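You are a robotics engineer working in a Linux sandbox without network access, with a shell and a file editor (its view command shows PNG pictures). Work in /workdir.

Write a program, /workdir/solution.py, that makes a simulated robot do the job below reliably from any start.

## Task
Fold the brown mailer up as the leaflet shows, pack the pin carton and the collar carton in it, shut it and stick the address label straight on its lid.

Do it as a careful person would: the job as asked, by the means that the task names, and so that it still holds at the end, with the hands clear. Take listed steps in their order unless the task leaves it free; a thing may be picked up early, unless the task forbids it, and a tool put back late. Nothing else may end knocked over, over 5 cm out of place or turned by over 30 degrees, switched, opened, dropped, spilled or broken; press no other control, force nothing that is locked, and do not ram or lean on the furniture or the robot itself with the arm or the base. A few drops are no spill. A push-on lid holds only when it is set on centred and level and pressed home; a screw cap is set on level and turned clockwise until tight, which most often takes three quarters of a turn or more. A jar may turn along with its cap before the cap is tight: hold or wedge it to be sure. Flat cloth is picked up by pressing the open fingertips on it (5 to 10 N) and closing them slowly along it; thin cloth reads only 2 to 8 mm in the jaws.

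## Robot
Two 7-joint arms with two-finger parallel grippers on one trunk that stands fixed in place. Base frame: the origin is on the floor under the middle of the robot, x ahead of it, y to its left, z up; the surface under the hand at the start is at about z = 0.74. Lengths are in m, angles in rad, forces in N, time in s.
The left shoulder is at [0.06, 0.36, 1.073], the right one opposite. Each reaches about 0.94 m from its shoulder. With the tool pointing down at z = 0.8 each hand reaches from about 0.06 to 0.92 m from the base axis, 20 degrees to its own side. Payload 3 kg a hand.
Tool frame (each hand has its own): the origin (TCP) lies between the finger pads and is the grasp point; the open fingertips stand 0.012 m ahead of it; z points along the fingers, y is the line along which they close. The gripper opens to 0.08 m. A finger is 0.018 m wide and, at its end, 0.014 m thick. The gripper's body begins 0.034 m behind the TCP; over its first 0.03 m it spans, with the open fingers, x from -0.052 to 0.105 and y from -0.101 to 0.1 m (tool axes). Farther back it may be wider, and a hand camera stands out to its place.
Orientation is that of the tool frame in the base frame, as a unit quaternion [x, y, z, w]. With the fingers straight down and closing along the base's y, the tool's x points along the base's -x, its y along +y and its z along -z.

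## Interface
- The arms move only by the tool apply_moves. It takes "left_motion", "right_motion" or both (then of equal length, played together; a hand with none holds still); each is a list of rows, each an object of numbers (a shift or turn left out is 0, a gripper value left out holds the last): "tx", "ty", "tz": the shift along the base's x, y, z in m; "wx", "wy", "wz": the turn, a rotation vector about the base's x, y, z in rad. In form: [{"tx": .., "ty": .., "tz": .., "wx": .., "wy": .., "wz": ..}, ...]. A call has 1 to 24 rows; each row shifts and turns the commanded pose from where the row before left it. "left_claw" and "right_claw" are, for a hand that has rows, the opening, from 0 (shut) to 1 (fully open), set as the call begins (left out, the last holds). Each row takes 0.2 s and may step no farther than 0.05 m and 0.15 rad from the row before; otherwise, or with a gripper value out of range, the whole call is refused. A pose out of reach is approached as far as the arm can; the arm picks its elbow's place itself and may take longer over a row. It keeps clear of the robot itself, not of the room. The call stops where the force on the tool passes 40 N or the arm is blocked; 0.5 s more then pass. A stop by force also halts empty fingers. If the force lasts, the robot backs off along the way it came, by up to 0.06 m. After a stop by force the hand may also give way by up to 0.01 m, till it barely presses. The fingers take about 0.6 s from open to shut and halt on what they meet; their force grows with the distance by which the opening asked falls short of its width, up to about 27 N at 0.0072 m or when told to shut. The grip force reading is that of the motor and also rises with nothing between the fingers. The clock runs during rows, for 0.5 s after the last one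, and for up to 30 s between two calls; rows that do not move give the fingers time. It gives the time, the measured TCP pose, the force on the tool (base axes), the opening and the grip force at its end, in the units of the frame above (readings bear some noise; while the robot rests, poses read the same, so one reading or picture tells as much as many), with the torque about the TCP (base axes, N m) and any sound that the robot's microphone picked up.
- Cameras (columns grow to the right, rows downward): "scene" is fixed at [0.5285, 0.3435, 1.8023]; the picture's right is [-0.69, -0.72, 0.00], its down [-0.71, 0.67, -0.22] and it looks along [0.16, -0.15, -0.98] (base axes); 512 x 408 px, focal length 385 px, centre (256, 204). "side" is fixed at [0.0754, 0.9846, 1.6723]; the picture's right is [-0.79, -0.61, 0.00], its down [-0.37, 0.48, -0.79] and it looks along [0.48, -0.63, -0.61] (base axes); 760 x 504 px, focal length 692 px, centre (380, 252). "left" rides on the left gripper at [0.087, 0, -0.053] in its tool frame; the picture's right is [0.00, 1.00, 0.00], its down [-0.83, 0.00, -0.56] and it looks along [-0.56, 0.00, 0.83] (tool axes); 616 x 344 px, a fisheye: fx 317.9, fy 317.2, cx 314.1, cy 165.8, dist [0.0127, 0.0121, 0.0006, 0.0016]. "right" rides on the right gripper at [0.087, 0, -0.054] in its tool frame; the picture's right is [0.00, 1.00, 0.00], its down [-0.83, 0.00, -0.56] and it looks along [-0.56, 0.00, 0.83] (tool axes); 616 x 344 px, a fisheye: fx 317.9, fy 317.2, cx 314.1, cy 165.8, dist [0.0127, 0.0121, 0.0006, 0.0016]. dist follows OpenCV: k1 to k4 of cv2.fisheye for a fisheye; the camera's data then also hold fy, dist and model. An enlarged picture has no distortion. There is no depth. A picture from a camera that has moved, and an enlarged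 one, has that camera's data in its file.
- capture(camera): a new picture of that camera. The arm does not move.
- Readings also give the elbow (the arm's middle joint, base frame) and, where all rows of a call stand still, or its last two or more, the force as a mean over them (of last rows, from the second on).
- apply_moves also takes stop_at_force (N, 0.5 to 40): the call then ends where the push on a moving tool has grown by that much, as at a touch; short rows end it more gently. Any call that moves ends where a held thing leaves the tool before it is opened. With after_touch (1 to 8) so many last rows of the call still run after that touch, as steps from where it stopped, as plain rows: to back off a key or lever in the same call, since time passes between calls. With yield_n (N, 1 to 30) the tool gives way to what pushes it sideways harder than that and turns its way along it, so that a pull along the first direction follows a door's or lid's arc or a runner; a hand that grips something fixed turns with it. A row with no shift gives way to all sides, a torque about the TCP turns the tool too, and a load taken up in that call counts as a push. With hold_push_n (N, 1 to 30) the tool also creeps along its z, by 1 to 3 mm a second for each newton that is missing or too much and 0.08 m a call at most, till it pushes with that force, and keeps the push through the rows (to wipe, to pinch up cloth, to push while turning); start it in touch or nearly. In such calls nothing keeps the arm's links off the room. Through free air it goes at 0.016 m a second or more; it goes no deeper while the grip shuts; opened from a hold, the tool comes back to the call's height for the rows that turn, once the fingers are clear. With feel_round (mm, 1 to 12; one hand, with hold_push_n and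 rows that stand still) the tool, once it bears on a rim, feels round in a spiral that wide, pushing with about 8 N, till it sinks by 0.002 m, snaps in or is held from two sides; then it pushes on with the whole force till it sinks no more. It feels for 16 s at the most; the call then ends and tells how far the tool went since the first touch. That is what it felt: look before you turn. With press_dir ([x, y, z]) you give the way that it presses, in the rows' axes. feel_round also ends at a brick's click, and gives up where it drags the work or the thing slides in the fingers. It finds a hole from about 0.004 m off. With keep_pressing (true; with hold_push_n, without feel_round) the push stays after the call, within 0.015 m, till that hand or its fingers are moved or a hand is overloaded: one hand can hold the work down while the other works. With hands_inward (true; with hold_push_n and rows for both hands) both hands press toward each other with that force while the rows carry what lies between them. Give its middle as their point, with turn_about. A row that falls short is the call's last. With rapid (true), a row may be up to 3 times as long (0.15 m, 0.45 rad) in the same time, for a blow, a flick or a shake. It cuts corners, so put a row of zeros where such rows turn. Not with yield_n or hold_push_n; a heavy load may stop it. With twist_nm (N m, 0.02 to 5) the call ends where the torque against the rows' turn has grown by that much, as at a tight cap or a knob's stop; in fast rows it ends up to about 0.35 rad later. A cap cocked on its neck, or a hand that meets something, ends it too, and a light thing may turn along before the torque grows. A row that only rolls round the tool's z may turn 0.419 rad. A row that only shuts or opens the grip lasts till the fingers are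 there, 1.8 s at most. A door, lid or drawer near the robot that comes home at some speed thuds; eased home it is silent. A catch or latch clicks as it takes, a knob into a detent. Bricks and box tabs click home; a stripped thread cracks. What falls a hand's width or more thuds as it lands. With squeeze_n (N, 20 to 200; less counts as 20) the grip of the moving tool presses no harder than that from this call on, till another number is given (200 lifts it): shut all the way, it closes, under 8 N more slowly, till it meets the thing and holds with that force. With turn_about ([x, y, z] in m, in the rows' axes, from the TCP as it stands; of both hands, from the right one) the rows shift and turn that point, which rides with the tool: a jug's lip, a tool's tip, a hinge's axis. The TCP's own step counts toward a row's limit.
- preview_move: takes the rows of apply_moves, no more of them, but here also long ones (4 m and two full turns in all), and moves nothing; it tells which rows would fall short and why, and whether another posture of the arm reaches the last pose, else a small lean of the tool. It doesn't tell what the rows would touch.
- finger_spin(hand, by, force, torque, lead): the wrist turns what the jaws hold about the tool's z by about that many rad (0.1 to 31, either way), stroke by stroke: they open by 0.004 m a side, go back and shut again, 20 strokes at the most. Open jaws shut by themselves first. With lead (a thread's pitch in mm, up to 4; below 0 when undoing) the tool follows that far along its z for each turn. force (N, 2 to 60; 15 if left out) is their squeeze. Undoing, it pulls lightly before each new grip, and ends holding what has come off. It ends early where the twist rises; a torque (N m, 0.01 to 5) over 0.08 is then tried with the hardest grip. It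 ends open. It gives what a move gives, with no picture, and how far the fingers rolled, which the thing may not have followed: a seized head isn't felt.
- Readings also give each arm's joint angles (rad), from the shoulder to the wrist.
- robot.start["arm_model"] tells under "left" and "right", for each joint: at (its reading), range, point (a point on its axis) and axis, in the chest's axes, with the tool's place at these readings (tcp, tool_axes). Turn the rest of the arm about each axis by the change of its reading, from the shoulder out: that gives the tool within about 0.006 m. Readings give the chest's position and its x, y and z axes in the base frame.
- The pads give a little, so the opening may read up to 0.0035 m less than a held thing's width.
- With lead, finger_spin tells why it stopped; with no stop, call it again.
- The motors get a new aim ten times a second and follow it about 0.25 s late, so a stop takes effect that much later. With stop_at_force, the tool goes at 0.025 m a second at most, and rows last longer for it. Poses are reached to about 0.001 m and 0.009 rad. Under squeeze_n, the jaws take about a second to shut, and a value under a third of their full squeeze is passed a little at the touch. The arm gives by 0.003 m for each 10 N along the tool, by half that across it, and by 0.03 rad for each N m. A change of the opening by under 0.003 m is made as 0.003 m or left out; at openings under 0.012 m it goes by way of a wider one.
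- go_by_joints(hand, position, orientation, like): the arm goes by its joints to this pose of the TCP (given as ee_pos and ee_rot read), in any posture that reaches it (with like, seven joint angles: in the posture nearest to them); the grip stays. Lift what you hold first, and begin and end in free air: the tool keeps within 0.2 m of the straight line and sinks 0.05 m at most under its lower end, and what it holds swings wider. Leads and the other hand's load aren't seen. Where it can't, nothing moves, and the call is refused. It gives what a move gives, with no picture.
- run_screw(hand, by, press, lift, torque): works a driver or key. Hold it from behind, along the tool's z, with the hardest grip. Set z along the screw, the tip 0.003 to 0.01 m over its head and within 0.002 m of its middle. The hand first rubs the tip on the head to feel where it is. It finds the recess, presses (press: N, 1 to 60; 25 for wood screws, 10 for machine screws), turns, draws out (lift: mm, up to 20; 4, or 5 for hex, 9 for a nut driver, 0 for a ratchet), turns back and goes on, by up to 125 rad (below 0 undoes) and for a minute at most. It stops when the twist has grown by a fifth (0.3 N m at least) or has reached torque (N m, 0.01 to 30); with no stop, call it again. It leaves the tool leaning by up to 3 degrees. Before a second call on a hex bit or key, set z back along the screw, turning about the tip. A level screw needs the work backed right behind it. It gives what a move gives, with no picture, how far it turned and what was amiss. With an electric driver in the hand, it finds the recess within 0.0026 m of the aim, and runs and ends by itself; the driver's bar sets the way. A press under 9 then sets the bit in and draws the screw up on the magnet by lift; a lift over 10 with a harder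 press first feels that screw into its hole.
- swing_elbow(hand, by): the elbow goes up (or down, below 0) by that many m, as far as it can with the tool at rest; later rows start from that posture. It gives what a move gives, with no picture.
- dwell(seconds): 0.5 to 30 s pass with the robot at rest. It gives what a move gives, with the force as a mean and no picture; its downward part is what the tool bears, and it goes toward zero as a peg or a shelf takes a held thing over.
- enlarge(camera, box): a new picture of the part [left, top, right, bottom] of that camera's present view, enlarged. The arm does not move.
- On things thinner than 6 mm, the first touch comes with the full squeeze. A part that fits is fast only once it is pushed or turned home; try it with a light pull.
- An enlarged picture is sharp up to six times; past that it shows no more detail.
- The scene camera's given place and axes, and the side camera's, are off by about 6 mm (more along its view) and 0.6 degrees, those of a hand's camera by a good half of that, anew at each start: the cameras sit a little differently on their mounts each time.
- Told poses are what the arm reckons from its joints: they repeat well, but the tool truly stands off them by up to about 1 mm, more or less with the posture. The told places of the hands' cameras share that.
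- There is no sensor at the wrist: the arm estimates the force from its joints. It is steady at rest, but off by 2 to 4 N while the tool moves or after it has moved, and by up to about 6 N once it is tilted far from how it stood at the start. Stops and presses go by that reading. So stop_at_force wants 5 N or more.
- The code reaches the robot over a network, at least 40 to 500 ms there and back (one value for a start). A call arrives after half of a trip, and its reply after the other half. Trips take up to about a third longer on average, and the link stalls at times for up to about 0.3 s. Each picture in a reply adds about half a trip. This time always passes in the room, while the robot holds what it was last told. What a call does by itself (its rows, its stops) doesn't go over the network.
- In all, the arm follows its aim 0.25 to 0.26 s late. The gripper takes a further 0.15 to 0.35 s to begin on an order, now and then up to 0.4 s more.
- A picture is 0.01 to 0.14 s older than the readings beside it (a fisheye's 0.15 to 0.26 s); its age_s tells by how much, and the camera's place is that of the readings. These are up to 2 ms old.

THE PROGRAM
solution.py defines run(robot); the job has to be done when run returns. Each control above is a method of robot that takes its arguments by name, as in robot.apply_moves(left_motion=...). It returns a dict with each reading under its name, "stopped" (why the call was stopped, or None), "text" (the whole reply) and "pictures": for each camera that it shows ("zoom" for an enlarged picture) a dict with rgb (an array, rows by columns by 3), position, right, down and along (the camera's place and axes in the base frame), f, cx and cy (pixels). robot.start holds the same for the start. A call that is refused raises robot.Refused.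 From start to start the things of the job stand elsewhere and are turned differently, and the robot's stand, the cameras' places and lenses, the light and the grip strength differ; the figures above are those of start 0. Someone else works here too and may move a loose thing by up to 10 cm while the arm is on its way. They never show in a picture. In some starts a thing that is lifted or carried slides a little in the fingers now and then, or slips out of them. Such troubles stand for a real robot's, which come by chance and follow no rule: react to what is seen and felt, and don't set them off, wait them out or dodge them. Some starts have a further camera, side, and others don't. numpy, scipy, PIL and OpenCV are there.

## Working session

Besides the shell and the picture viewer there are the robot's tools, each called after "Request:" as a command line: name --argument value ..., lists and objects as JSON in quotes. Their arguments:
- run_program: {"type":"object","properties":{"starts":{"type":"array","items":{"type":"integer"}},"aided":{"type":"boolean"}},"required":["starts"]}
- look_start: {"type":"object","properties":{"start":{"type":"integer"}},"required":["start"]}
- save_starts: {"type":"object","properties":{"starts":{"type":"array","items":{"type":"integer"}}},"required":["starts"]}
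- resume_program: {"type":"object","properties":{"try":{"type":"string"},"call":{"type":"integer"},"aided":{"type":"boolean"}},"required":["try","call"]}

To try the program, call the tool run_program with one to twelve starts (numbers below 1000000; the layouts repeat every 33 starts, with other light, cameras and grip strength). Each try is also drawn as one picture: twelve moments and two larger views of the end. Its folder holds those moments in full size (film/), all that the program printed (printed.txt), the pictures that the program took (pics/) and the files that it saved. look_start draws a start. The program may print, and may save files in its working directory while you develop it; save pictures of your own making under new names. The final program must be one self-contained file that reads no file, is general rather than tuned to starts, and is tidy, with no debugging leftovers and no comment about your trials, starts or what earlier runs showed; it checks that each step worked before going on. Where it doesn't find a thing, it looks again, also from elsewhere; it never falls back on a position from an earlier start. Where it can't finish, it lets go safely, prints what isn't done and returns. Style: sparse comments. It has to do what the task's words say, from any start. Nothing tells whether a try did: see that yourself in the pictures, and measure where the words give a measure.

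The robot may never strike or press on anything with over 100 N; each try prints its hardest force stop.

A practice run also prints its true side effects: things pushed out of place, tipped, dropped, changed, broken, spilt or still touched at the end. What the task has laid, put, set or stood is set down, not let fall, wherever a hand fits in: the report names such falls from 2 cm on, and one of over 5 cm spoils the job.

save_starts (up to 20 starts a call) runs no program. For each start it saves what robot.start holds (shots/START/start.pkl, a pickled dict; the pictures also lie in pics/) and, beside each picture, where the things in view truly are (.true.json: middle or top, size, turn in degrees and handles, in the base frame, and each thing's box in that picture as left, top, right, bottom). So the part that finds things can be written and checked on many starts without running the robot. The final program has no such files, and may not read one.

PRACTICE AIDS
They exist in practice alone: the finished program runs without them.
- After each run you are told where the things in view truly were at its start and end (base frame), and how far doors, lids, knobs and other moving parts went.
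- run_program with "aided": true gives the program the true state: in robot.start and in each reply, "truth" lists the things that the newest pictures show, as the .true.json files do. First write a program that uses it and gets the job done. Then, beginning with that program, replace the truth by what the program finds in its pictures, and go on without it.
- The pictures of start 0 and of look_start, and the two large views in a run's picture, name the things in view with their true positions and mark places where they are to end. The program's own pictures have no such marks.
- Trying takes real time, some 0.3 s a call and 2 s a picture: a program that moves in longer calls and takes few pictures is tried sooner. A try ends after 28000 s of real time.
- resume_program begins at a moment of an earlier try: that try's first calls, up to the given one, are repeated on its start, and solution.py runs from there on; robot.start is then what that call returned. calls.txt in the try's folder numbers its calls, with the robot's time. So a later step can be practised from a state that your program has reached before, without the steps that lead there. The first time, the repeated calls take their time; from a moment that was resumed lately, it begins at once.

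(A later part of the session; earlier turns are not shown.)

```bash
cd /workdir; for s in 16 32 2 6 28 12; do echo "== $s"; grep -v 'heard\|look t\|edge \|\] \(raise\|turn\|roll\|fold\|shut\) [a-z ]*$\|inside\|survey\|bw=\|^\.$\|^ *$\|slide {\|in hand\|glance\|again\|\] end [pct]\|\] $' runs/059_start$s/printed.txt | sed 's/(the readings.*//; s/stopped in//; s/the force on the tool passed its//' | cut -c1-150 | tail -12; done
```

```text
== 16
[34]   STOPPED ['fetch_carton']  row 5 (left hand): the held thing left the tool; the commanded pose is now the measured one
[34] set the pin carton aside: the left hand was stopped
[83]   STOPPED ['touch_down']  row 8 (right hand):  limit at 40 N 
[587] label [ 484.5 -215.6  -72.6] err [0.5 0.4 0.4] grip ('right', -15, 1)
[641] label on lid [17.4  1.6  1.2]
[644] end address label [18.  2. 64.] yaw 1.0 tilt 3
== 32
[103]   STOPPED ['touch_down']  row 9 (right hand):  limit at 40 N 
[396]   STOPPED ['seat_tab']  row 4 (left hand): the held thing left the tool; the commanded pose is now the measured one
[460]   STOPPED ['fetch_carton']  row 7 (left hand): the held thing left the tool; the commanded pose is now the measured one
[460] pack the collar carton: the left hand was stopped
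[579]   STOPPED ['shut_lid']  row 9 (left hand):  limit at 44 N 
[579] shut the lid: the left hand was stopped
[616] label [ 696.2 -354.   -60.2] err [ 1.2 -1.  -0.2] grip ('right', 0, 0)
[626]   REFUSED go_by_joints right [0.51, -0.01, 0.99] it found no way there; nothing moved
[677] label on lid [16.7  1.   0.7]
[680] end address label [17.  0. 64.] yaw 1.0 tilt 3
== 2
[599] label [ 786.4 -199.5  -61.3] err [-0.6 -0.5 -0.3] grip ('right', -30, 0)
[653] label on lid [15.9  0.5 -0. ]
[656] end address label [17. -1. 64.] yaw 0.0 tilt 3
== 6
[55]   STOPPED ['fetch_carton']  row 9 (left hand): the held thing left the tool; the commanded pose is now the measured one
[55] set the pin carton aside: the left hand was stopped
[405]   STOPPED ['seat_tab']  row 3 (left hand):  limit at 40 N 
[405] roll a side wall in: the left hand was stopped
[599] label [ 676.  -220.2  -88.1] err [ 1.   0.8 -0.1] grip ('left', 0, 0)
[654] label on lid [16.5  2.4  1.3]
[657] end address label [17.  2. 64.] yaw 2.0 tilt 3
== 28
[88]   > ['ready'] left hand out of reach, approached as far as the arm can: row 5 (row 5: the arm would meet the other arm; short by 0.016 m and 0.0 
[339]   STOPPED ['touch_down']  row 9 (left hand):  limit at 40 N 
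[558] label [ 515.4 -242.5 -102.2] err [ 0.4  1.5 -0.2] grip ('right', -15, 0)
[612] label on lid [17.2  1.3  0.3]
[615] end address label [17.  0. 64.] yaw 0.0 tilt 3
== 12
[604] label [ 608.7 -271.6  -98.1] err [-0.3  0.4 -0.1] grip ('left', 0, 0)
[659] label on lid [17.1  2.  -0.4]
[662] end address label [18.  2. 64.] yaw 0.0 tilt 3
```

```bash
cd /workdir; wc -l src/*.py dev/build.sh; cat dev/build.sh; cat src/a_motion.py
```

```text
  333 src/a_motion.py
   89 src/b_model.py
  308 src/c_sight.py
   82 src/d_plan.py
   82 src/dbg.py
  595 src/e_steps.py
  292 src/f_job.py
   36 src/r.py
    1 dev/build.sh
 1818 total
cd /workdir; cat src/a_motion.py src/b_model.py src/c_sight.py src/d_plan.py src/e_steps.py src/f_job.py src/dbg.py $1 > solution.py; python3 -m py_compile solution.py; python3 -m pyflakes solution.py 2>/dev/null | head
import itertools
import math

import cv2
import numpy as np
from scipy.optimize import least_squares
from scipy.spatial.transform import Rotation as Rot

HANDS = ("left", "right")
OTHER = {"left": "right", "right": "left"}

TABLE_Z = 740
TRAVEL_Z = 1060

# Points of the hand in the tool frame (mm).
TIP = (0, 0, 12)
TIP_AHEAD = (-9, 0, 12)  # fingertip edge on the side away from the camera
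TIP_BEHIND = (9, 0, 12)


class Failed(Exception):
    """The job can't go on."""


class Mishap(Exception):
    """A step went wrong and may be tried again."""


def cos(a):
    return math.cos(math.radians(a))


def sin(a):
    return math.sin(math.radians(a))


def wrap(a):
    return (a + 180) % 360 - 180


def rot(axis, a):
    return Rot.from_euler(axis, a, degrees=True)


def hand_rot(camera, lean=0.0, towards=None):
    """Fingers down, camera at this bearing, wrist leant towards a bearing (the camera's by default)."""
    towards = camera if towards is None else towards
    tilt = Rot.from_rotvec(math.radians(lean) * np.array([-sin(towards), cos(towards), 0]))
    return tilt * rot("z", camera) * rot("x", 180)


class Frame:
    """A level frame on the table; all lengths in this program are in mm, angles in degrees."""

    def __init__(self, x, y, z, yaw):
        self.origin = np.array([x, y, z], float)
        self.yaw = yaw
        self.rot = rot("z", yaw)

    def point(self, p):
        return self.origin + self.rot.apply(np.asarray(p, float))

    def local(self, p):
        return self.rot.inv().apply(np.asarray(p, float) - self.origin)

    def pose(self, p, q, at=TIP):
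        """The tool pose that puts the hand's point `at` on p."""
        q = self.rot * q
        return self.point(p) - q.apply(np.asarray(at, float)), q


WORLD = Frame(0, 0, 0, 0)


class Chain:
    """One arm's joints. It tells from which posture a path keeps clear of their ends."""

    def __init__(self, start, hand):
        model = start["arm_model"][hand]
        chest, axes = np.array(start["chest position"]), np.array(start["chest axes"])
        self.outward = 1 if hand == "left" else -1
        self.zero, self.range = np.array(model["at"]), np.array(model["range"])
        self.points = chest + np.array(model["point"]) @ axes
        self.axes = np.array(model["axis"]) @ axes
        self.axes /= np.linalg.norm(self.axes, axis=1)[:, None]
        self.tcp, self.tool = chest + np.array(model["tcp"]) @ axes, (np.array(model["tool_axes"]) @ axes).T

    def forward(self, joints):
        turn, shift, points, axes = np.eye(3), np.zeros(3), [], []
        for point, axis, by in zip(self.points, self.axes, joints - self.zero):
            points.append(turn @ point + shift)
            axes.append(turn @ axis)
            step = cv2.Rodrigues(axes[-1] * by)[0]
            turn, shift = step @ turn, step @ (shift - points[-1]) + points[-1]
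        return turn @ self.tcp + shift, turn @ self.tool, np.array(points), np.array(axes)

    def jacobian(self, joints):
        tcp, tool, points, axes = self.forward(joints)
        return tcp, tool, np.vstack([np.cross(axes, tcp - points).T, 0.3 * axes.T])

    def follow(self, joints, poses):
        """The joint angles along a path, each step taken with the least joint motion; None if out of reach."""
        trace = []
        for p, q in poses:
            for _ in range(80):
                tcp, tool, J = self.jacobian(joints)
                error = np.r_[p / 1000 - tcp, 0.3 * cv2.Rodrigues(q.as_matrix() @ tool.T)[0].ravel()]
                size = np.linalg.norm(error)
                if size < 0.002:
                    break
                joints = joints + J.T @ np.linalg.solve(J @ J.T + 1e-4 * np.eye(6), error * min(1, 0.03 / size))
                trace.append(joints)
            else:
                return None
        return np.array(trace or [joints])

    def brought_to(self, joints, p):
        """The pose and the joints once the shoulder and the elbow have brought the tool to this point."""
        for _ in range(20):
            tcp, tool, J = self.jacobian(joints)
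            step = np.r_[0.5 * np.linalg.pinv(J[:3, :4], 0.02) @ (p / 1000 - tcp), 0, 0, 0]
            joints = np.clip(joints + step, self.range[:, 0] + 0.1, self.range[:, 1] - 0.1)
        return (1000 * tcp, Rot.from_matrix(tool)), joints

    def swings(self, pose, wrist):
        """The postures that the arm passes through as its elbow swings with the tool held at this pose."""
        p, q = pose
        reach = p / 1000 - self.points[0]
        seed = np.array([math.atan2(reach[1], reach[0]), 0.3, 0, 2, wrist, 1, -0.8])
        _, tool, _, axes = self.forward(seed)
        roll = (Rot.align_vectors([tool[:, 2]], [q.apply([0, 0, 1])])[0] * q).apply([1, 0, 0]) @ tool
        seed[6] += math.atan2(roll[1], roll[0]) * np.sign(axes[6] @ tool[:, 2])
        first = self.follow(seed, [pose])
        if first is None:
            return
        yield first[-1]
        for sign in (1, -1):
            joints, way = first[-1], sign * np.linalg.svd(self.jacobian(first[-1])[2])[2][-1]
            for _ in range(8):
                free = np.linalg.svd(self.jacobian(joints)[2])[2][-1]
                way = free * np.sign(free @ way)
                trace = self.follow(joints + 0.35 * way, [pose])
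                if trace is None:
                    break
                joints = trace[-1]
                yield joints

    def postures(self, poses, level=False):
        """(merit, joints) for the first pose, the roomiest for the whole path first."""
        found = []
        for wrist in (0, -2, 2) if level else (0,):
            for joints in self.swings(poses[0], wrist):
                joints = joints - 2 * np.pi * np.round((joints - self.range.mean(1)) / (2 * np.pi))
                trace = self.follow(joints, poses)
                if trace is None:
                    continue
                points = np.array([self.forward(j)[2][3:] for j in trace[::4]])
                from_other = np.linalg.norm(points[..., :2] - self.points[0, :2] * [1, -1], axis=-1).min()
                room = min((trace - self.range[:, 0]).min(), (self.range[:, 1] - trace).min(), 4 * from_other - 0.7, 0.5)
                x, y, z = points[:, 0].T
                if room > 0.03 and z.min() > 1.05 and ((x > 0.06) | (abs(y) > 0.22)).all():  # the elbow clears the trunk
                    twist = 0.05 * abs(joints[2]) + (0 if level else 0.1 * np.abs(trace[:, 4]).max())
                    found.append((room - twist, joints))
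        return sorted(found, key=lambda f: -f[0])


class Arms:
    def __init__(self, robot):
        self.robot = robot
        self.last = robot.start
        self.chains = {hand: Chain(robot.start, hand) for hand in HANDS}
        self.aim = {}
        self.clicks = 0
        self.laden = set()
        self.pushes = {}
        self.latest = "left"
        self.sync(*HANDS)

    def pose(self, hand):
        return np.array(self.last[hand + "_ee_pos"]) * 1000, Rot.from_quat(self.last[hand + "_ee_rot"])

    def at(self, hand, point=TIP):
        p, q = self.pose(hand)
        return p + q.apply(np.asarray(point, float))

    def force(self, hand):
        return np.array(self.last[hand + "_contact_force"])

    def width(self, hand):
        return self.last[hand + "_grip_width"] * 1000

    def sync(self, *hands):
        for hand in hands:
            self.aim[hand] = self.pose(hand)

    def latest_first(self):
        return self.latest, OTHER[self.latest]

    def rows(self, paths, speed, spin):
        rows = {hand: [] for hand in paths}
        now = dict(self.aim)
        for i in range(max(map(len, paths.values()))):
            steps = {}
            for hand, path in paths.items():
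                p, q = path[min(i, len(path) - 1)]
                steps[hand] = np.r_[(p - now[hand][0]) / 1000, (q * now[hand][1].inv()).as_rotvec()]
                now[hand] = (p, q)
            seconds = max(max(1000 * np.linalg.norm(s[:3]) / speed, math.degrees(np.linalg.norm(s[3:])) / spin)
                          for s in steps.values())
            n = max(1, math.ceil(seconds / 0.2 - 1e-6))
            for hand, s in steps.items():
                rows[hand] += [dict(zip(("tx", "ty", "tz", "wx", "wy", "wz"), map(float, s / n)))] * n
        return rows, now

    def move(self, paths, speed=200, spin=40, rest=0, jaws=None, **options):
        """Runs each hand through its poses. False if the move was stopped."""
        paths = {hand: path if isinstance(path, list) else [path] for hand, path in paths.items()}
        rows, end = self.rows(paths, speed, spin)
        self.latest = next(iter(paths))
        self.pushes = {hand: force for hand, force in self.pushes.items() if hand not in paths}
        for hand, opening in (jaws or {}).items():
            options[hand + "_claw"] = float(np.clip(opening / 80, 0, 1))
        rows = {hand: r + [{"tx": 0.0}] * rest for hand, r in rows.items()}
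        for i in range(0, len(next(iter(rows.values()))), 24):
            chunk = {hand + "_motion": r[i:i + 24] for hand, r in rows.items()}
            self.last = self.robot.apply_moves(**chunk, **options)
            self.clicks += sum(line.startswith("heard") and "click" in line for line in self.last["text"].splitlines())
            if self.last["stopped"] or "out of reach" in self.last["text"]:
                self.sync(*paths)
                return False
        self.aim = end
        return True

    def go(self, hand, path, jaws=None, **options):
        """A move that has to go through. Card that springs out of the jaws ends a call, but does no harm."""
        path = path if isinstance(path, list) else [path]
        for _ in range(4):
            if self.move({hand: path}, jaws=None if jaws is None else {hand: jaws}, **options):
                return
            if "left the tool" not in (self.last["stopped"] or "") or hand in self.laden:
                break
            path = path[np.argmin([np.linalg.norm(p - self.aim[hand][0]) for p, _ in path]):]
        raise Mishap(f"the {hand} hand was stopped")

    def entry(self, hand, pose):
        """A pose with the fingers down, high over this one and within easy reach."""
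        p, q = pose
        shoulder = 1000 * self.chains[hand].points[0][:2]
        out = p[:2] - shoulder
        return (np.r_[shoulder + out * min(1, 690 / np.linalg.norm(out)), TRAVEL_Z],
                Rot.align_vectors([[0, 0, -1]], [q.apply([0, 0, 1])])[0] * q)

    def ready(self, hand, poses, level=False):
        """Goes, high over everything, to a posture that suits these poses; it ends over the first.

        With level, the hand works lying down and goes straight to the first pose, with its wrist either way up.
        """
        p, q = self.aim[hand]
        if p[2] < TRAVEL_Z - (140 if level else 40):
            self.move({hand: (self.entry(hand, (p, q))[0], q)})
        if not level and poses[0][0][2] < TRAVEL_Z - 20:
            poses = [self.entry(hand, poses[0])] + poses
        for _, joints in self.chains[hand].postures(poses, level)[:12:2]:
            if self.by_joints(hand, poses[0], joints) or self.in_hops(hand, poses[0], joints):
                return
        raise Mishap(f"the {hand} arm can't reach its work")

    def by_joints(self, hand, pose, joints):
        try:
            self.last = self.robot.go_by_joints(hand=hand, position=(pose[0] / 1000).tolist(),
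                                                orientation=pose[1].as_quat().tolist(), like=joints.tolist())
        except self.robot.Refused:
            return False
        self.sync(hand)
        return True

    def in_hops(self, hand, pose, joints):
        """Changes the posture bit by bit, so that the fingertips keep to a straight line."""
        chain, p, first = self.chains[hand], self.pose(hand)[0], np.array(self.last[hand + "_joint angles"])
        for t in np.linspace(0, 1, 3 + int(np.abs(joints - first).max() / 0.7))[1:-1]:
            self.by_joints(hand, *chain.brought_to(first + t * (joints - first), p + t * (pose[0] - p)))
        return self.by_joints(hand, pose, joints)

    def reaches(self, hand, poses):
        return bool(self.chains[hand].postures([self.entry(hand, poses[0])] + poses))

    def shifted(self, hand, by):
        p, q = self.aim[hand]
        return p + by, q

    def open(self, hand, opening):
        self.laden.discard(hand)
        self.move({hand: self.aim[hand]}, rest=4, jaws={hand: opening})
        self.sync(hand)

    def pinch(self, hand):
        for _ in range(2):
            if self.move({hand: self.aim[hand]}, rest=7, jaws={hand: 0}, squeeze_n=20):
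                break
        return self.width(hand)

    def wait(self, seconds):
        self.last = self.robot.dwell(seconds=seconds)

    def touch_down(self, hand, depth, level):
        """Sinks until the hand bears on something, which has to be at about this level."""
        self.sync(hand)
        for _ in range(3):
            if self.move({hand: self.shifted(hand, [0, 0, -depth])}, speed=6, stop_at_force=6):
                break
            if "limit" in (self.last["stopped"] or "") and OTHER[hand] in self.pushes:  # a jolt ends the other's push
                self.press(OTHER[hand], self.pushes[OTHER[hand]])
            lowest = min(self.at(hand, edge)[2] for edge in (TIP_AHEAD, TIP_BEHIND))
            if lowest < level + 2.2:
                return
            depth = lowest - level + 5
        raise Mishap(f"the {hand} hand didn't land where it should")

    def press(self, hand, force):
        self.move({hand: self.aim[hand]}, rest=8, hold_push_n=force, keep_pressing=True, press_dir=[0, 0, -1])
        self.pushes[hand] = force

    def rise(self, hand, by):
        self.sync(hand)
        self.move({hand: self.shifted(hand, [0, 0, by])}, speed=100)
        self.sync(hand)

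    def withdraw(self, hand):
        """Lets go of whatever the hand pinches and backs out along its fingers."""
        self.sync(hand)
        if self.aim[hand][0][2] < TRAVEL_Z - 40:
            self.open(hand, max(self.width(hand) + 12, 30))
            self.move({hand: self.shifted(hand, self.aim[hand][1].apply([0, 0, -70]))}, speed=60)
```

```bash
cd /workdir; cat src/b_model.py src/c_sight.py
```

```text
# The mailer's frame: x along the front wall, y towards the lid, the origin under the middle of the base.
HALF_X, HALF_Y = 88.2, 51.4
EAR_X, WING_X = 85, 77
FRONT_Y, LID_Y, TUCK_Y, END_Y = 115, 114.5, 214.2, 272
TOP_X, INNER_X, END_X = 151.3, 158.1, 220
HEIGHT = 64.6

CARTONS = {"pin carton": (86, 48, 20), "collar carton": (70, 44, 19)}
LABEL = (56, 76)
FEEDER = (120, 118, 75)
LABEL_TO_FEEDER = 45
LABEL_X = 17


def mirrored(half):
    return half + [(-x, y) for x, y in reversed(half)]


def slab(outline, low, high):
    return np.array([(x, y, z) for z in (low, high) for x, y in outline], float)


def block(width, depth, low, high):
    return slab(mirrored([(width / 2, -depth / 2), (width / 2, depth / 2)]), low, high)


def make_panels():
    """name: (parent, a point of the crease, the way out from it, outline), all on the flat blank."""
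    panels = {
        "base": (None, None, None, mirrored([(HALF_X, -HALF_Y), (HALF_X, HALF_Y)])),
        "front": ("base", (0, -HALF_Y), (0, -1), mirrored([(EAR_X, -HALF_Y), (EAR_X, -FRONT_Y)])),
        "back": ("base", (0, HALF_Y), (0, 1), mirrored([(EAR_X, HALF_Y), (EAR_X, LID_Y)])),
        "lid": ("back", (0, LID_Y), (0, 1), mirrored([(WING_X, LID_Y), (WING_X, TUCK_Y)])),
        "tuck": ("lid", (0, TUCK_Y), (0, 1),
                 mirrored([(72.7, TUCK_Y), (72.7, 251), (70, 261.5), (62.5, 269), (52, END_Y)])),
    }
    ear = [(EAR_X, 54), (133, 54), (133, 96.5), (108, 112), (EAR_X, 113)]
    wing = [(WING_X, 116), (95, 122), (109, 132), (121, 145), (131.5, 160), (131.5, 190), (WING_X, 208.5)]
    for s in (-1, 1):
        def side(points):
            return [(s * x, y) for x, y in points]

        def strip(x0, y0, x1, y1):
            return side([(x0, -y0), (x1, -y1), (x1, y1), (x0, y0)])

        panels.update({
            ("front ear", s): ("front", (s * EAR_X, 0), (s, 0), side([(x, -y) for x, y in ear])),
            ("back ear", s): ("back", (s * EAR_X, 0), (s, 0), side(ear)),
            ("wing", s): ("lid", (s * WING_X, 0), (s, 0), side(wing)),
            ("outer", s): ("base", (s * HALF_X, 0), (s, 0), strip(HALF_X, 53.5, TOP_X, 53.5)),
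            ("top", s): (("outer", s), (s * TOP_X, 0), (s, 0), strip(TOP_X, 50.5, INNER_X, 50.5)),
            ("inner", s): (("top", s), (s * INNER_X, 0), (s, 0), strip(INNER_X, 49, END_X, 46.7)),
        })
    return panels


PANELS = make_panels()


def mailer_pieces(frame, folds):
    """The corners of each panel of the mailer with these fold angles."""
    placed, pieces = {None: (frame.rot.as_matrix(), frame.origin)}, []
    for name, (parent, crease, out, outline) in PANELS.items():
        turn, shift = placed[parent]
        if folds.get(name):
            pivot = np.array([*crease, 1.5])
            fold = cv2.Rodrigues(math.radians(folds[name]) * np.array([out[1], -out[0], 0]))[0]
            turn, shift = turn @ fold, shift + turn @ (pivot - fold @ pivot)
        placed[name] = turn, shift
        pieces.append(slab(outline, 0, 3) @ turn.T + shift)
    return pieces


class Mailer(Frame):
    """The mailer's frame with its fold angles."""

    def __init__(self, x, y, yaw, folds):
        super().__init__(x, y, TABLE_Z, yaw)
        self.pieces = mailer_pieces(self, folds)

    def height(self, panel):
        return self.pieces[list(PANELS).index(panel)][:, 2].max() - TABLE_Z


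def carton_pieces(name, frame):
    length, width, height = CARTONS[name]
    return [frame.point(block(length, width, 0, height))]


CAMERAS = ("scene",) + HANDS
MAP_STEP = 3
MAP_CORNER = np.array([230, -620])
MAP = MAP_CORNER + MAP_STEP * np.stack(np.mgrid[:310, :530], -1)


def cells(points):
    """The map's (rows, columns) under these points."""
    index = np.round((np.asarray(points)[..., :2] - MAP_CORNER) / MAP_STEP).astype(int)
    return tuple(np.moveaxis(np.clip(index, 0, np.array(MAP.shape[:2]) - 1), -1, 0))


def grown(mask, by):
    size = 2 * round(abs(by)) + 1
    change = cv2.dilate if by > 0 else cv2.erode
    return change(mask.astype(np.uint8), cv2.getStructuringElement(cv2.MORPH_ELLIPSE, (size, size))) > 0


def filled(loops, shape):
    mask = np.zeros(shape, np.uint8)
    for loop in loops:
        cv2.fillPoly(mask, [np.round(np.clip(loop, -9000, 9000) * 16).astype(np.int32)], 1, shift=4)
    return mask > 0


def on_map(pieces):
    hulls = [cv2.convexHull(piece[:, :2].astype(np.float32))[:, 0] for piece in pieces]
    return filled([(hull - MAP_CORNER)[:, ::-1] / MAP_STEP for hull in hulls], MAP.shape[:2])


def sample(image, pixels, beyond=0):
    return cv2.remap(image.astype(np.float32), pixels.astype(np.float32), None, cv2.INTER_LINEAR,
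                     borderMode=cv2.BORDER_CONSTANT, borderValue=beyond)


class View:
    """A picture, sorted by colour, and its camera. `mount` is that camera's error, as a shift and a turn."""

    def __init__(self, picture, mount):
        self.mount = mount
        self.position = 1000 * np.array(picture["position"])
        self.axes = np.array([picture[k] for k in ("right", "down", "along")])
        self.focal = np.array([picture["f"], picture.get("fy", picture["f"])])
        self.centre = np.array([picture["cx"], picture["cy"]]) - 0.5
        self.fisheye = picture["dist"] if picture.get("model") == "fisheye" else None
        self.shape = picture["rgb"].shape[:2]
        r, g, b = cv2.split(cv2.GaussianBlur(picture["rgb"].astype(np.float32), (0, 0), 0.8))
        red, yellow = (r - g) / (r + g + b + 30), (g - b) / (r + g + b + 30)
        table = (red < -0.1) & (yellow > 0.02)
        table = table if table.any() else ~table
        yellow -= 0.8 * np.clip(np.median(yellow[table]) - 0.07, -0.03, 0.03)
        self.green = (red < -0.06) & (yellow > 0.01)
        self.brown = (red > 0.012) & (yellow > 0.056)
        self.blue = (red < -0.04) & (yellow < -0.02)
        self.dark = ~self.green & (g < 1.1 * np.median(g[table]))
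        bright = (b > min(1.6 * np.median(b[table]), 190)) & ~self.green
        loops = cv2.findContours(bright.astype(np.uint8), cv2.RETR_EXTERNAL, cv2.CHAIN_APPROX_SIMPLE)[0]
        self.white = filled([loop[:, 0] for loop in loops], self.shape)
        ground = self.green | self.brown
        # For each kind of thing: a value that rises across its edge, its own pixels and those around it.
        self.kinds = {"card": (2 * g - r - b, self.brown, self.green),
                      "carton": (abs(r - g) + g - b, ~ground, ground),
                      "label": (-b, self.white, ~self.white)}

    def rays(self, points):
        turn = cv2.Rodrigues(np.radians(self.mount[3:]))[0]
        return ((points - self.position) @ self.axes.T - self.mount[:3]) @ turn

    def project(self, points):
        rays = self.rays(points)
        if self.fisheye is None:
            return rays[..., :2] / np.maximum(rays[..., 2:], 1) * self.focal + self.centre
        off = np.linalg.norm(rays[..., :2], axis=-1, keepdims=True) + 1e-9
        angle = np.minimum(np.arctan2(off, rays[..., 2:]), 1.5)
        angle = angle * np.polyval([*self.fisheye[::-1], 1], angle ** 2)
        return rays[..., :2] / off * angle * self.focal + self.centre

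    def mapped(self, image, z=TABLE_Z, beyond=0):
        return sample(image, self.project(np.dstack([MAP, np.full(MAP.shape[:2], z)])), beyond)

    def cast(self, pieces, z):
        """The pieces as this camera sees them against a level plane."""
        return [self.position + (p - self.position) * (z - self.position[2]) / (p[:, 2:] - self.position[2])
                for p in pieces]

    def outline(self, pieces, step=5):
        """Points along each convex piece's outline, as weights of the corners, and the mask of the whole."""
        corners, first, loops = np.vstack(pieces), 0, []
        unit = np.eye(len(corners))
        for piece in pieces:
            rays = self.rays(piece)
            if rays[:, 2].min() > 10:
                hull = first + cv2.convexHull((rays[:, :2] / rays[:, 2:]).astype(np.float32), returnPoints=False)[:, 0]
                loops.append([(unit[i] + (unit[j] - unit[i]) * t, unit[j] - unit[i])
                              for i, j in zip(hull, np.roll(hull, -1))
                              for t in np.linspace(0, 1, 1 + int(np.linalg.norm(corners[j] - corners[i]) / step + 0.9))[:-1]])
            first += len(piece)
        mask = filled([self.project(np.array([w for w, _ in loop]) @ corners) for loop in loops if loop], self.shape)
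        pairs = [(w, way) for loop in loops for w, way in loop if w.max() < 1]
        return np.array(pairs).reshape(-1, 2, len(corners)), mask

    def edges(self, pieces, kind, reach):
        """Where the thing's edges are seen within reach of its outline: weights, pixels and normals (mm a pixel)."""
        pairs, mask = self.outline(pieces)
        if not len(pairs):
            return pairs[:, 0], np.zeros((0, 2)), np.zeros((0, 2))
        points, ways = np.moveaxis(pairs @ np.vstack(pieces), 1, 0)
        pixels = self.project(points)
        normals = (self.project(points + 0.01 * ways) - pixels)[:, ::-1] * [1, -1]
        normals /= np.linalg.norm(normals, axis=1, keepdims=True) + 1e-12
        scale = np.linalg.norm(points - self.position, axis=1, keepdims=True) / self.focal[0]
        offsets = np.linspace(-1, 1, 49) * np.maximum(reach / scale, 2)

        def along(image, further):
            return sample(image, pixels[:, None] + (offsets + further)[..., None] * normals[:, None])

        rising, own, around = self.kinds[kind]
        gap = np.maximum(2.5, 3 / scale)
        strength = (along(rising, 1) - along(rising, -1)) * (along(own, -gap) > 0.5) * (along(around, gap) > 0.5)
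        best = strength.argmax(1)
        keep = (strength.max(1) > 6) & (best % 48 > 0) & (along(mask, 1.5 + gap / 2)[:, 24:].max(1) < 0.5)
        found = pixels + offsets[np.arange(len(best)), best][:, None] * normals
        return pairs[keep, 0], found[keep], (normals * scale)[keep]

    def misfit(self, pieces):
        """The area, in mm2, of card that lies outside the mailer's model and of table that shows inside it."""
        mask = self.outline(pieces)[1]
        scale = np.linalg.norm(pieces[0].mean(0) - self.position) / self.focal[0]
        parts = cv2.connectedComponents(self.brown.astype(np.uint8))[1]
        card = np.isin(parts, parts[mask & self.brown])
        wrong = (card & ~grown(mask, 1 + 4 / scale)) | (self.green & grown(mask, -1 - 4 / scale))
        return grown(grown(wrong, -2 / scale), 2 / scale).sum() * scale ** 2


def fit(views, kind, shape, guess, spread, reaches=(14, 8, 4, 3)):
    """Lays the outline of shape(values) on the edges seen. Gives the values and the length that agrees."""
    values = np.array(guess, float)
    for reach in reaches:
        edges = [view.edges(shape(values), kind, reach) for view in views]

        def errors(trial):
            corners = np.vstack(shape(trial))
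            return np.concatenate([((view.project(weights @ corners) - found) * normals).sum(1)
                                   for view, (weights, found, normals) in zip(views, edges)]
                                  + [(trial - guess) / spread])

        values = least_squares(errors, values, bounds=(guess - 3.5 * spread, guess + 3.5 * spread), loss="cauchy",
                               f_scale=reach / 4, x_scale=spread, max_nfev=12).x
    return values, 5 * (np.abs(errors(values)[:-len(values)]) < 1.5).sum()


def search(view, z, yaws, stencil, place, radius, own, around, allowed=1):
    """The best (score, x, y, yaw) within radius of a place; stencil(frame) gives the thing's mask and its rim's."""
    best = (0, *place, 0)
    allowed = allowed * (np.linalg.norm(MAP - place, axis=2) < radius)
    layers = view.mapped(own, z), view.mapped(around, z)
    for yaw in yaws:
        masks = stencil(Frame(*place, TABLE_Z, yaw))
        left, top, width, height = cv2.boundingRect((masks[0] | masks[1]).astype(np.uint8))
        row, column = np.clip(np.subtract(cells(place), (top, left)), 0, (height - 1, width - 1)).tolist()
        score = allowed
        for layer, mask in zip(layers, masks):
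            kernel = mask[top:top + height, left:left + width].astype(np.float32)
            score = score * cv2.filter2D(layer, -1, kernel / max(kernel.sum(), 1), anchor=(column, row),
                                         borderType=cv2.BORDER_CONSTANT)
        cell = np.unravel_index(score.argmax(), score.shape)
        best = max(best, (score[cell], *(place + MAP[cell] - MAP[top + row, left + column]), yaw))
    return best


def frame_at(values, z=TABLE_Z):
    return Frame(values[0], values[1], z, values[2])


def spot_mailer(view, folds, near=None):
    """(score, x, y, yaw), roughly."""
    def stencil(frame):
        inside = on_map(view.cast(mailer_pieces(frame, folds), TABLE_Z))
        return inside, grown(inside, 8) & ~inside

    if near is None:
        return search(view, TABLE_Z, range(-180, 180, 4), stencil, np.array([650, 50]), 500, view.brown, ~view.brown)
    yaws = near.yaw + np.arange(-36, 37, 4)
    return search(view, TABLE_Z, yaws, stencil, near.origin[:2], 160, view.brown, ~view.brown)


def measure_mailer(views, folds, near):
    """The mailer as it is seen, with about these folds, and the area that it leaves unexplained."""
    def mailer(values):
        return Mailer(*values[:3], dict(zip(folds, values[3:])))

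    _, *place = max(spot_mailer(view, folds, near) for view in views)
    spread = np.array([50, 50, 20] + [1 if name[0] in ("outer", "top") else 3 for name in folds])
    values, length = fit(views, "card", lambda v: mailer(v).pieces, place + list(folds.values()), spread,
                         (24, 14, 8, 4, 3))
    box = mailer(values)
    return box, np.mean([view.misfit(box.pieces) for view in views]) if length > 300 else math.inf


def spot_carton(view, name, near=None, radius=160):
    """The carton's frame, or None."""
    def stencil(frame):
        inside = on_map(view.cast(carton_pieces(name, frame), z))
        return inside, grown(inside, 6) & ~grown(inside, 3)

    z = TABLE_Z + 10
    ground = view.green | view.brown
    blue = cv2.blur(view.mapped(view.blue, z), (21, 21)) > 0.03
    place, radius = (np.array([650, 400]), 600) if near is None else (near.origin[:2], radius)
    score, *values = search(view, z, range(0, 180, 10), stencil, place, radius, ~ground, ground,
                            blue == (name == "collar carton"))
    if score > 0.75:
        values, length = fit([view], "carton", lambda v: carton_pieces(name, frame_at(v)), values,
                             np.array([20, 20, 20]), (10, 6, 3))
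        if length > 110:
            return frame_at(values)
    return None


def carton_in_hand(view, name, pose):
    """How far the carton has slid towards the camera and downwards, and its tilt; None if it isn't seen."""
    length, width, height = CARTONS[name]

    def shape(values):
        corners = block(length, width, 22 - height, 22) + [values[0] - 12, 0, values[1]]
        return [pose[0] + (pose[1] * rot("y", values[2])).apply(corners)]

    fits = [fit([view], "carton", shape, guess, np.array([10, 4, 15]), (10, 6, 3, 2))
            for guess in ((0, 0, 0), (-12, 0, 0), (12, 0, 0))]
    values, agreed = max(fits, key=lambda f: f[1])
    note(f"in hand {values} {agreed}")
    return values if agreed > 40 else None


def carton_inside(view, name, box, x):
    length, width, height = CARTONS[name]
    top = view.outline([box.point(block(width - 16, length - 30, height + 2, height + 3) + [x, 0, 0])])[1]
    note(f"inside {(~view.green & ~view.brown)[top].mean():.2f}")
    return (~view.green & ~view.brown)[top].mean() > 0.6


def spot_label(view, near=None):
    """The frame of the label on its feeder, with y from the free end to the feeder, or None."""
    def stencil(frame):
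        inside = on_map([frame.point(block(*LABEL, 0, 0))])
        return inside, on_map([frame.point(block(*FEEDER[:2], 0, 0) + [0, LABEL_TO_FEEDER, 0])]) & ~grown(inside, 1)

    z = TABLE_Z + FEEDER[2]
    place, radius = (np.array([650, -200]), 420) if near is None else (near.origin[:2], 160)
    score, *values = search(view, z, range(-180, 180, 8), stencil, place, radius, view.white, view.dark)
    if score > 0.65:
        values, length = fit([view], "label", lambda v: [frame_at(v, z).point(block(*LABEL, 0, 0))], values,
                             np.array([20, 20, 20]), (8, 5, 3))
        if length > 110:
            return frame_at(values, z)
    return None


def label_in_hand(views, pinch, depth, pitch):
    """The label's (x, y, yaw, slope) in a pinch at this frame, this far from its middle; None if it isn't seen."""
    def shape(values):
        corners = block(*LABEL, 0, 0) + [values[0], values[1] + depth, 0]
        return [pinch.point((rot("x", -values[3]) * rot("z", values[2])).apply(corners))]

    values, agreed = fit(views, "label", shape, (0, 0, 0, pitch + 4), np.array([5, 3, 8, 4]), (14, 8, 5, 3))
    note(f"label in hand {values} {agreed}")
    return values if agreed > 120 else None


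def label_on_lid(views, box):
    """The label's (x, y, yaw) on the shut mailer, or None."""
    def shape(values):
        return [box.point(frame_at(values, HEIGHT).point(block(*LABEL, 0, 0)))]

    values, agreed = fit(views, "label", shape, (LABEL_X, 0, 0), np.array([20, 20, 20]), (20, 10, 5, 3))
    return values if agreed > 200 else None


class Eyes:
    def __init__(self, robot):
        self.robot = robot
        self.mounts = np.zeros((len(CAMERAS), 6))
        self.scene = self.view("scene")

    def view(self, camera):
        return View(self.robot.capture(camera=camera)["pictures"][camera], self.mounts[CAMERAS.index(camera)])

    def close_up(self, point, radius):
        """The scene camera's picture, enlarged about this point."""
        height, width = self.scene.shape
        half = radius * self.scene.focal[0] / np.linalg.norm(point - self.scene.position)
        middle = np.clip(self.scene.project(point), 20, (width - 20, height - 20))
        box = np.clip(np.r_[middle - half, middle + half], 0, (width, height) * 2)
        picture = self.robot.enlarge(camera="scene", box=box.astype(int).tolist())["pictures"]["zoom"]
        return View(picture, self.scene.mount)

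    def calibrate(self, views, blank):
        """Takes the cameras' errors from their views of the flat blank, and gives its frame."""
        def shape(values):
            self.mounts[:] = values[3:].reshape(-1, 6)
            return mailer_pieces(frame_at(values), {})

        guess = np.r_[blank.origin[:2], blank.yaw, np.zeros(self.mounts.size)]
        spread = np.r_[50, 50, 20, [6, 6, 10, 0.6, 0.6, 0.6], [3, 3, 3, 0.35, 0.35, 0.35] * 2]
        values, length = fit(views, "card", shape, guess, spread, (24, 14, 8, 4, 3))
        return frame_at(values) if length > 1500 else None
```

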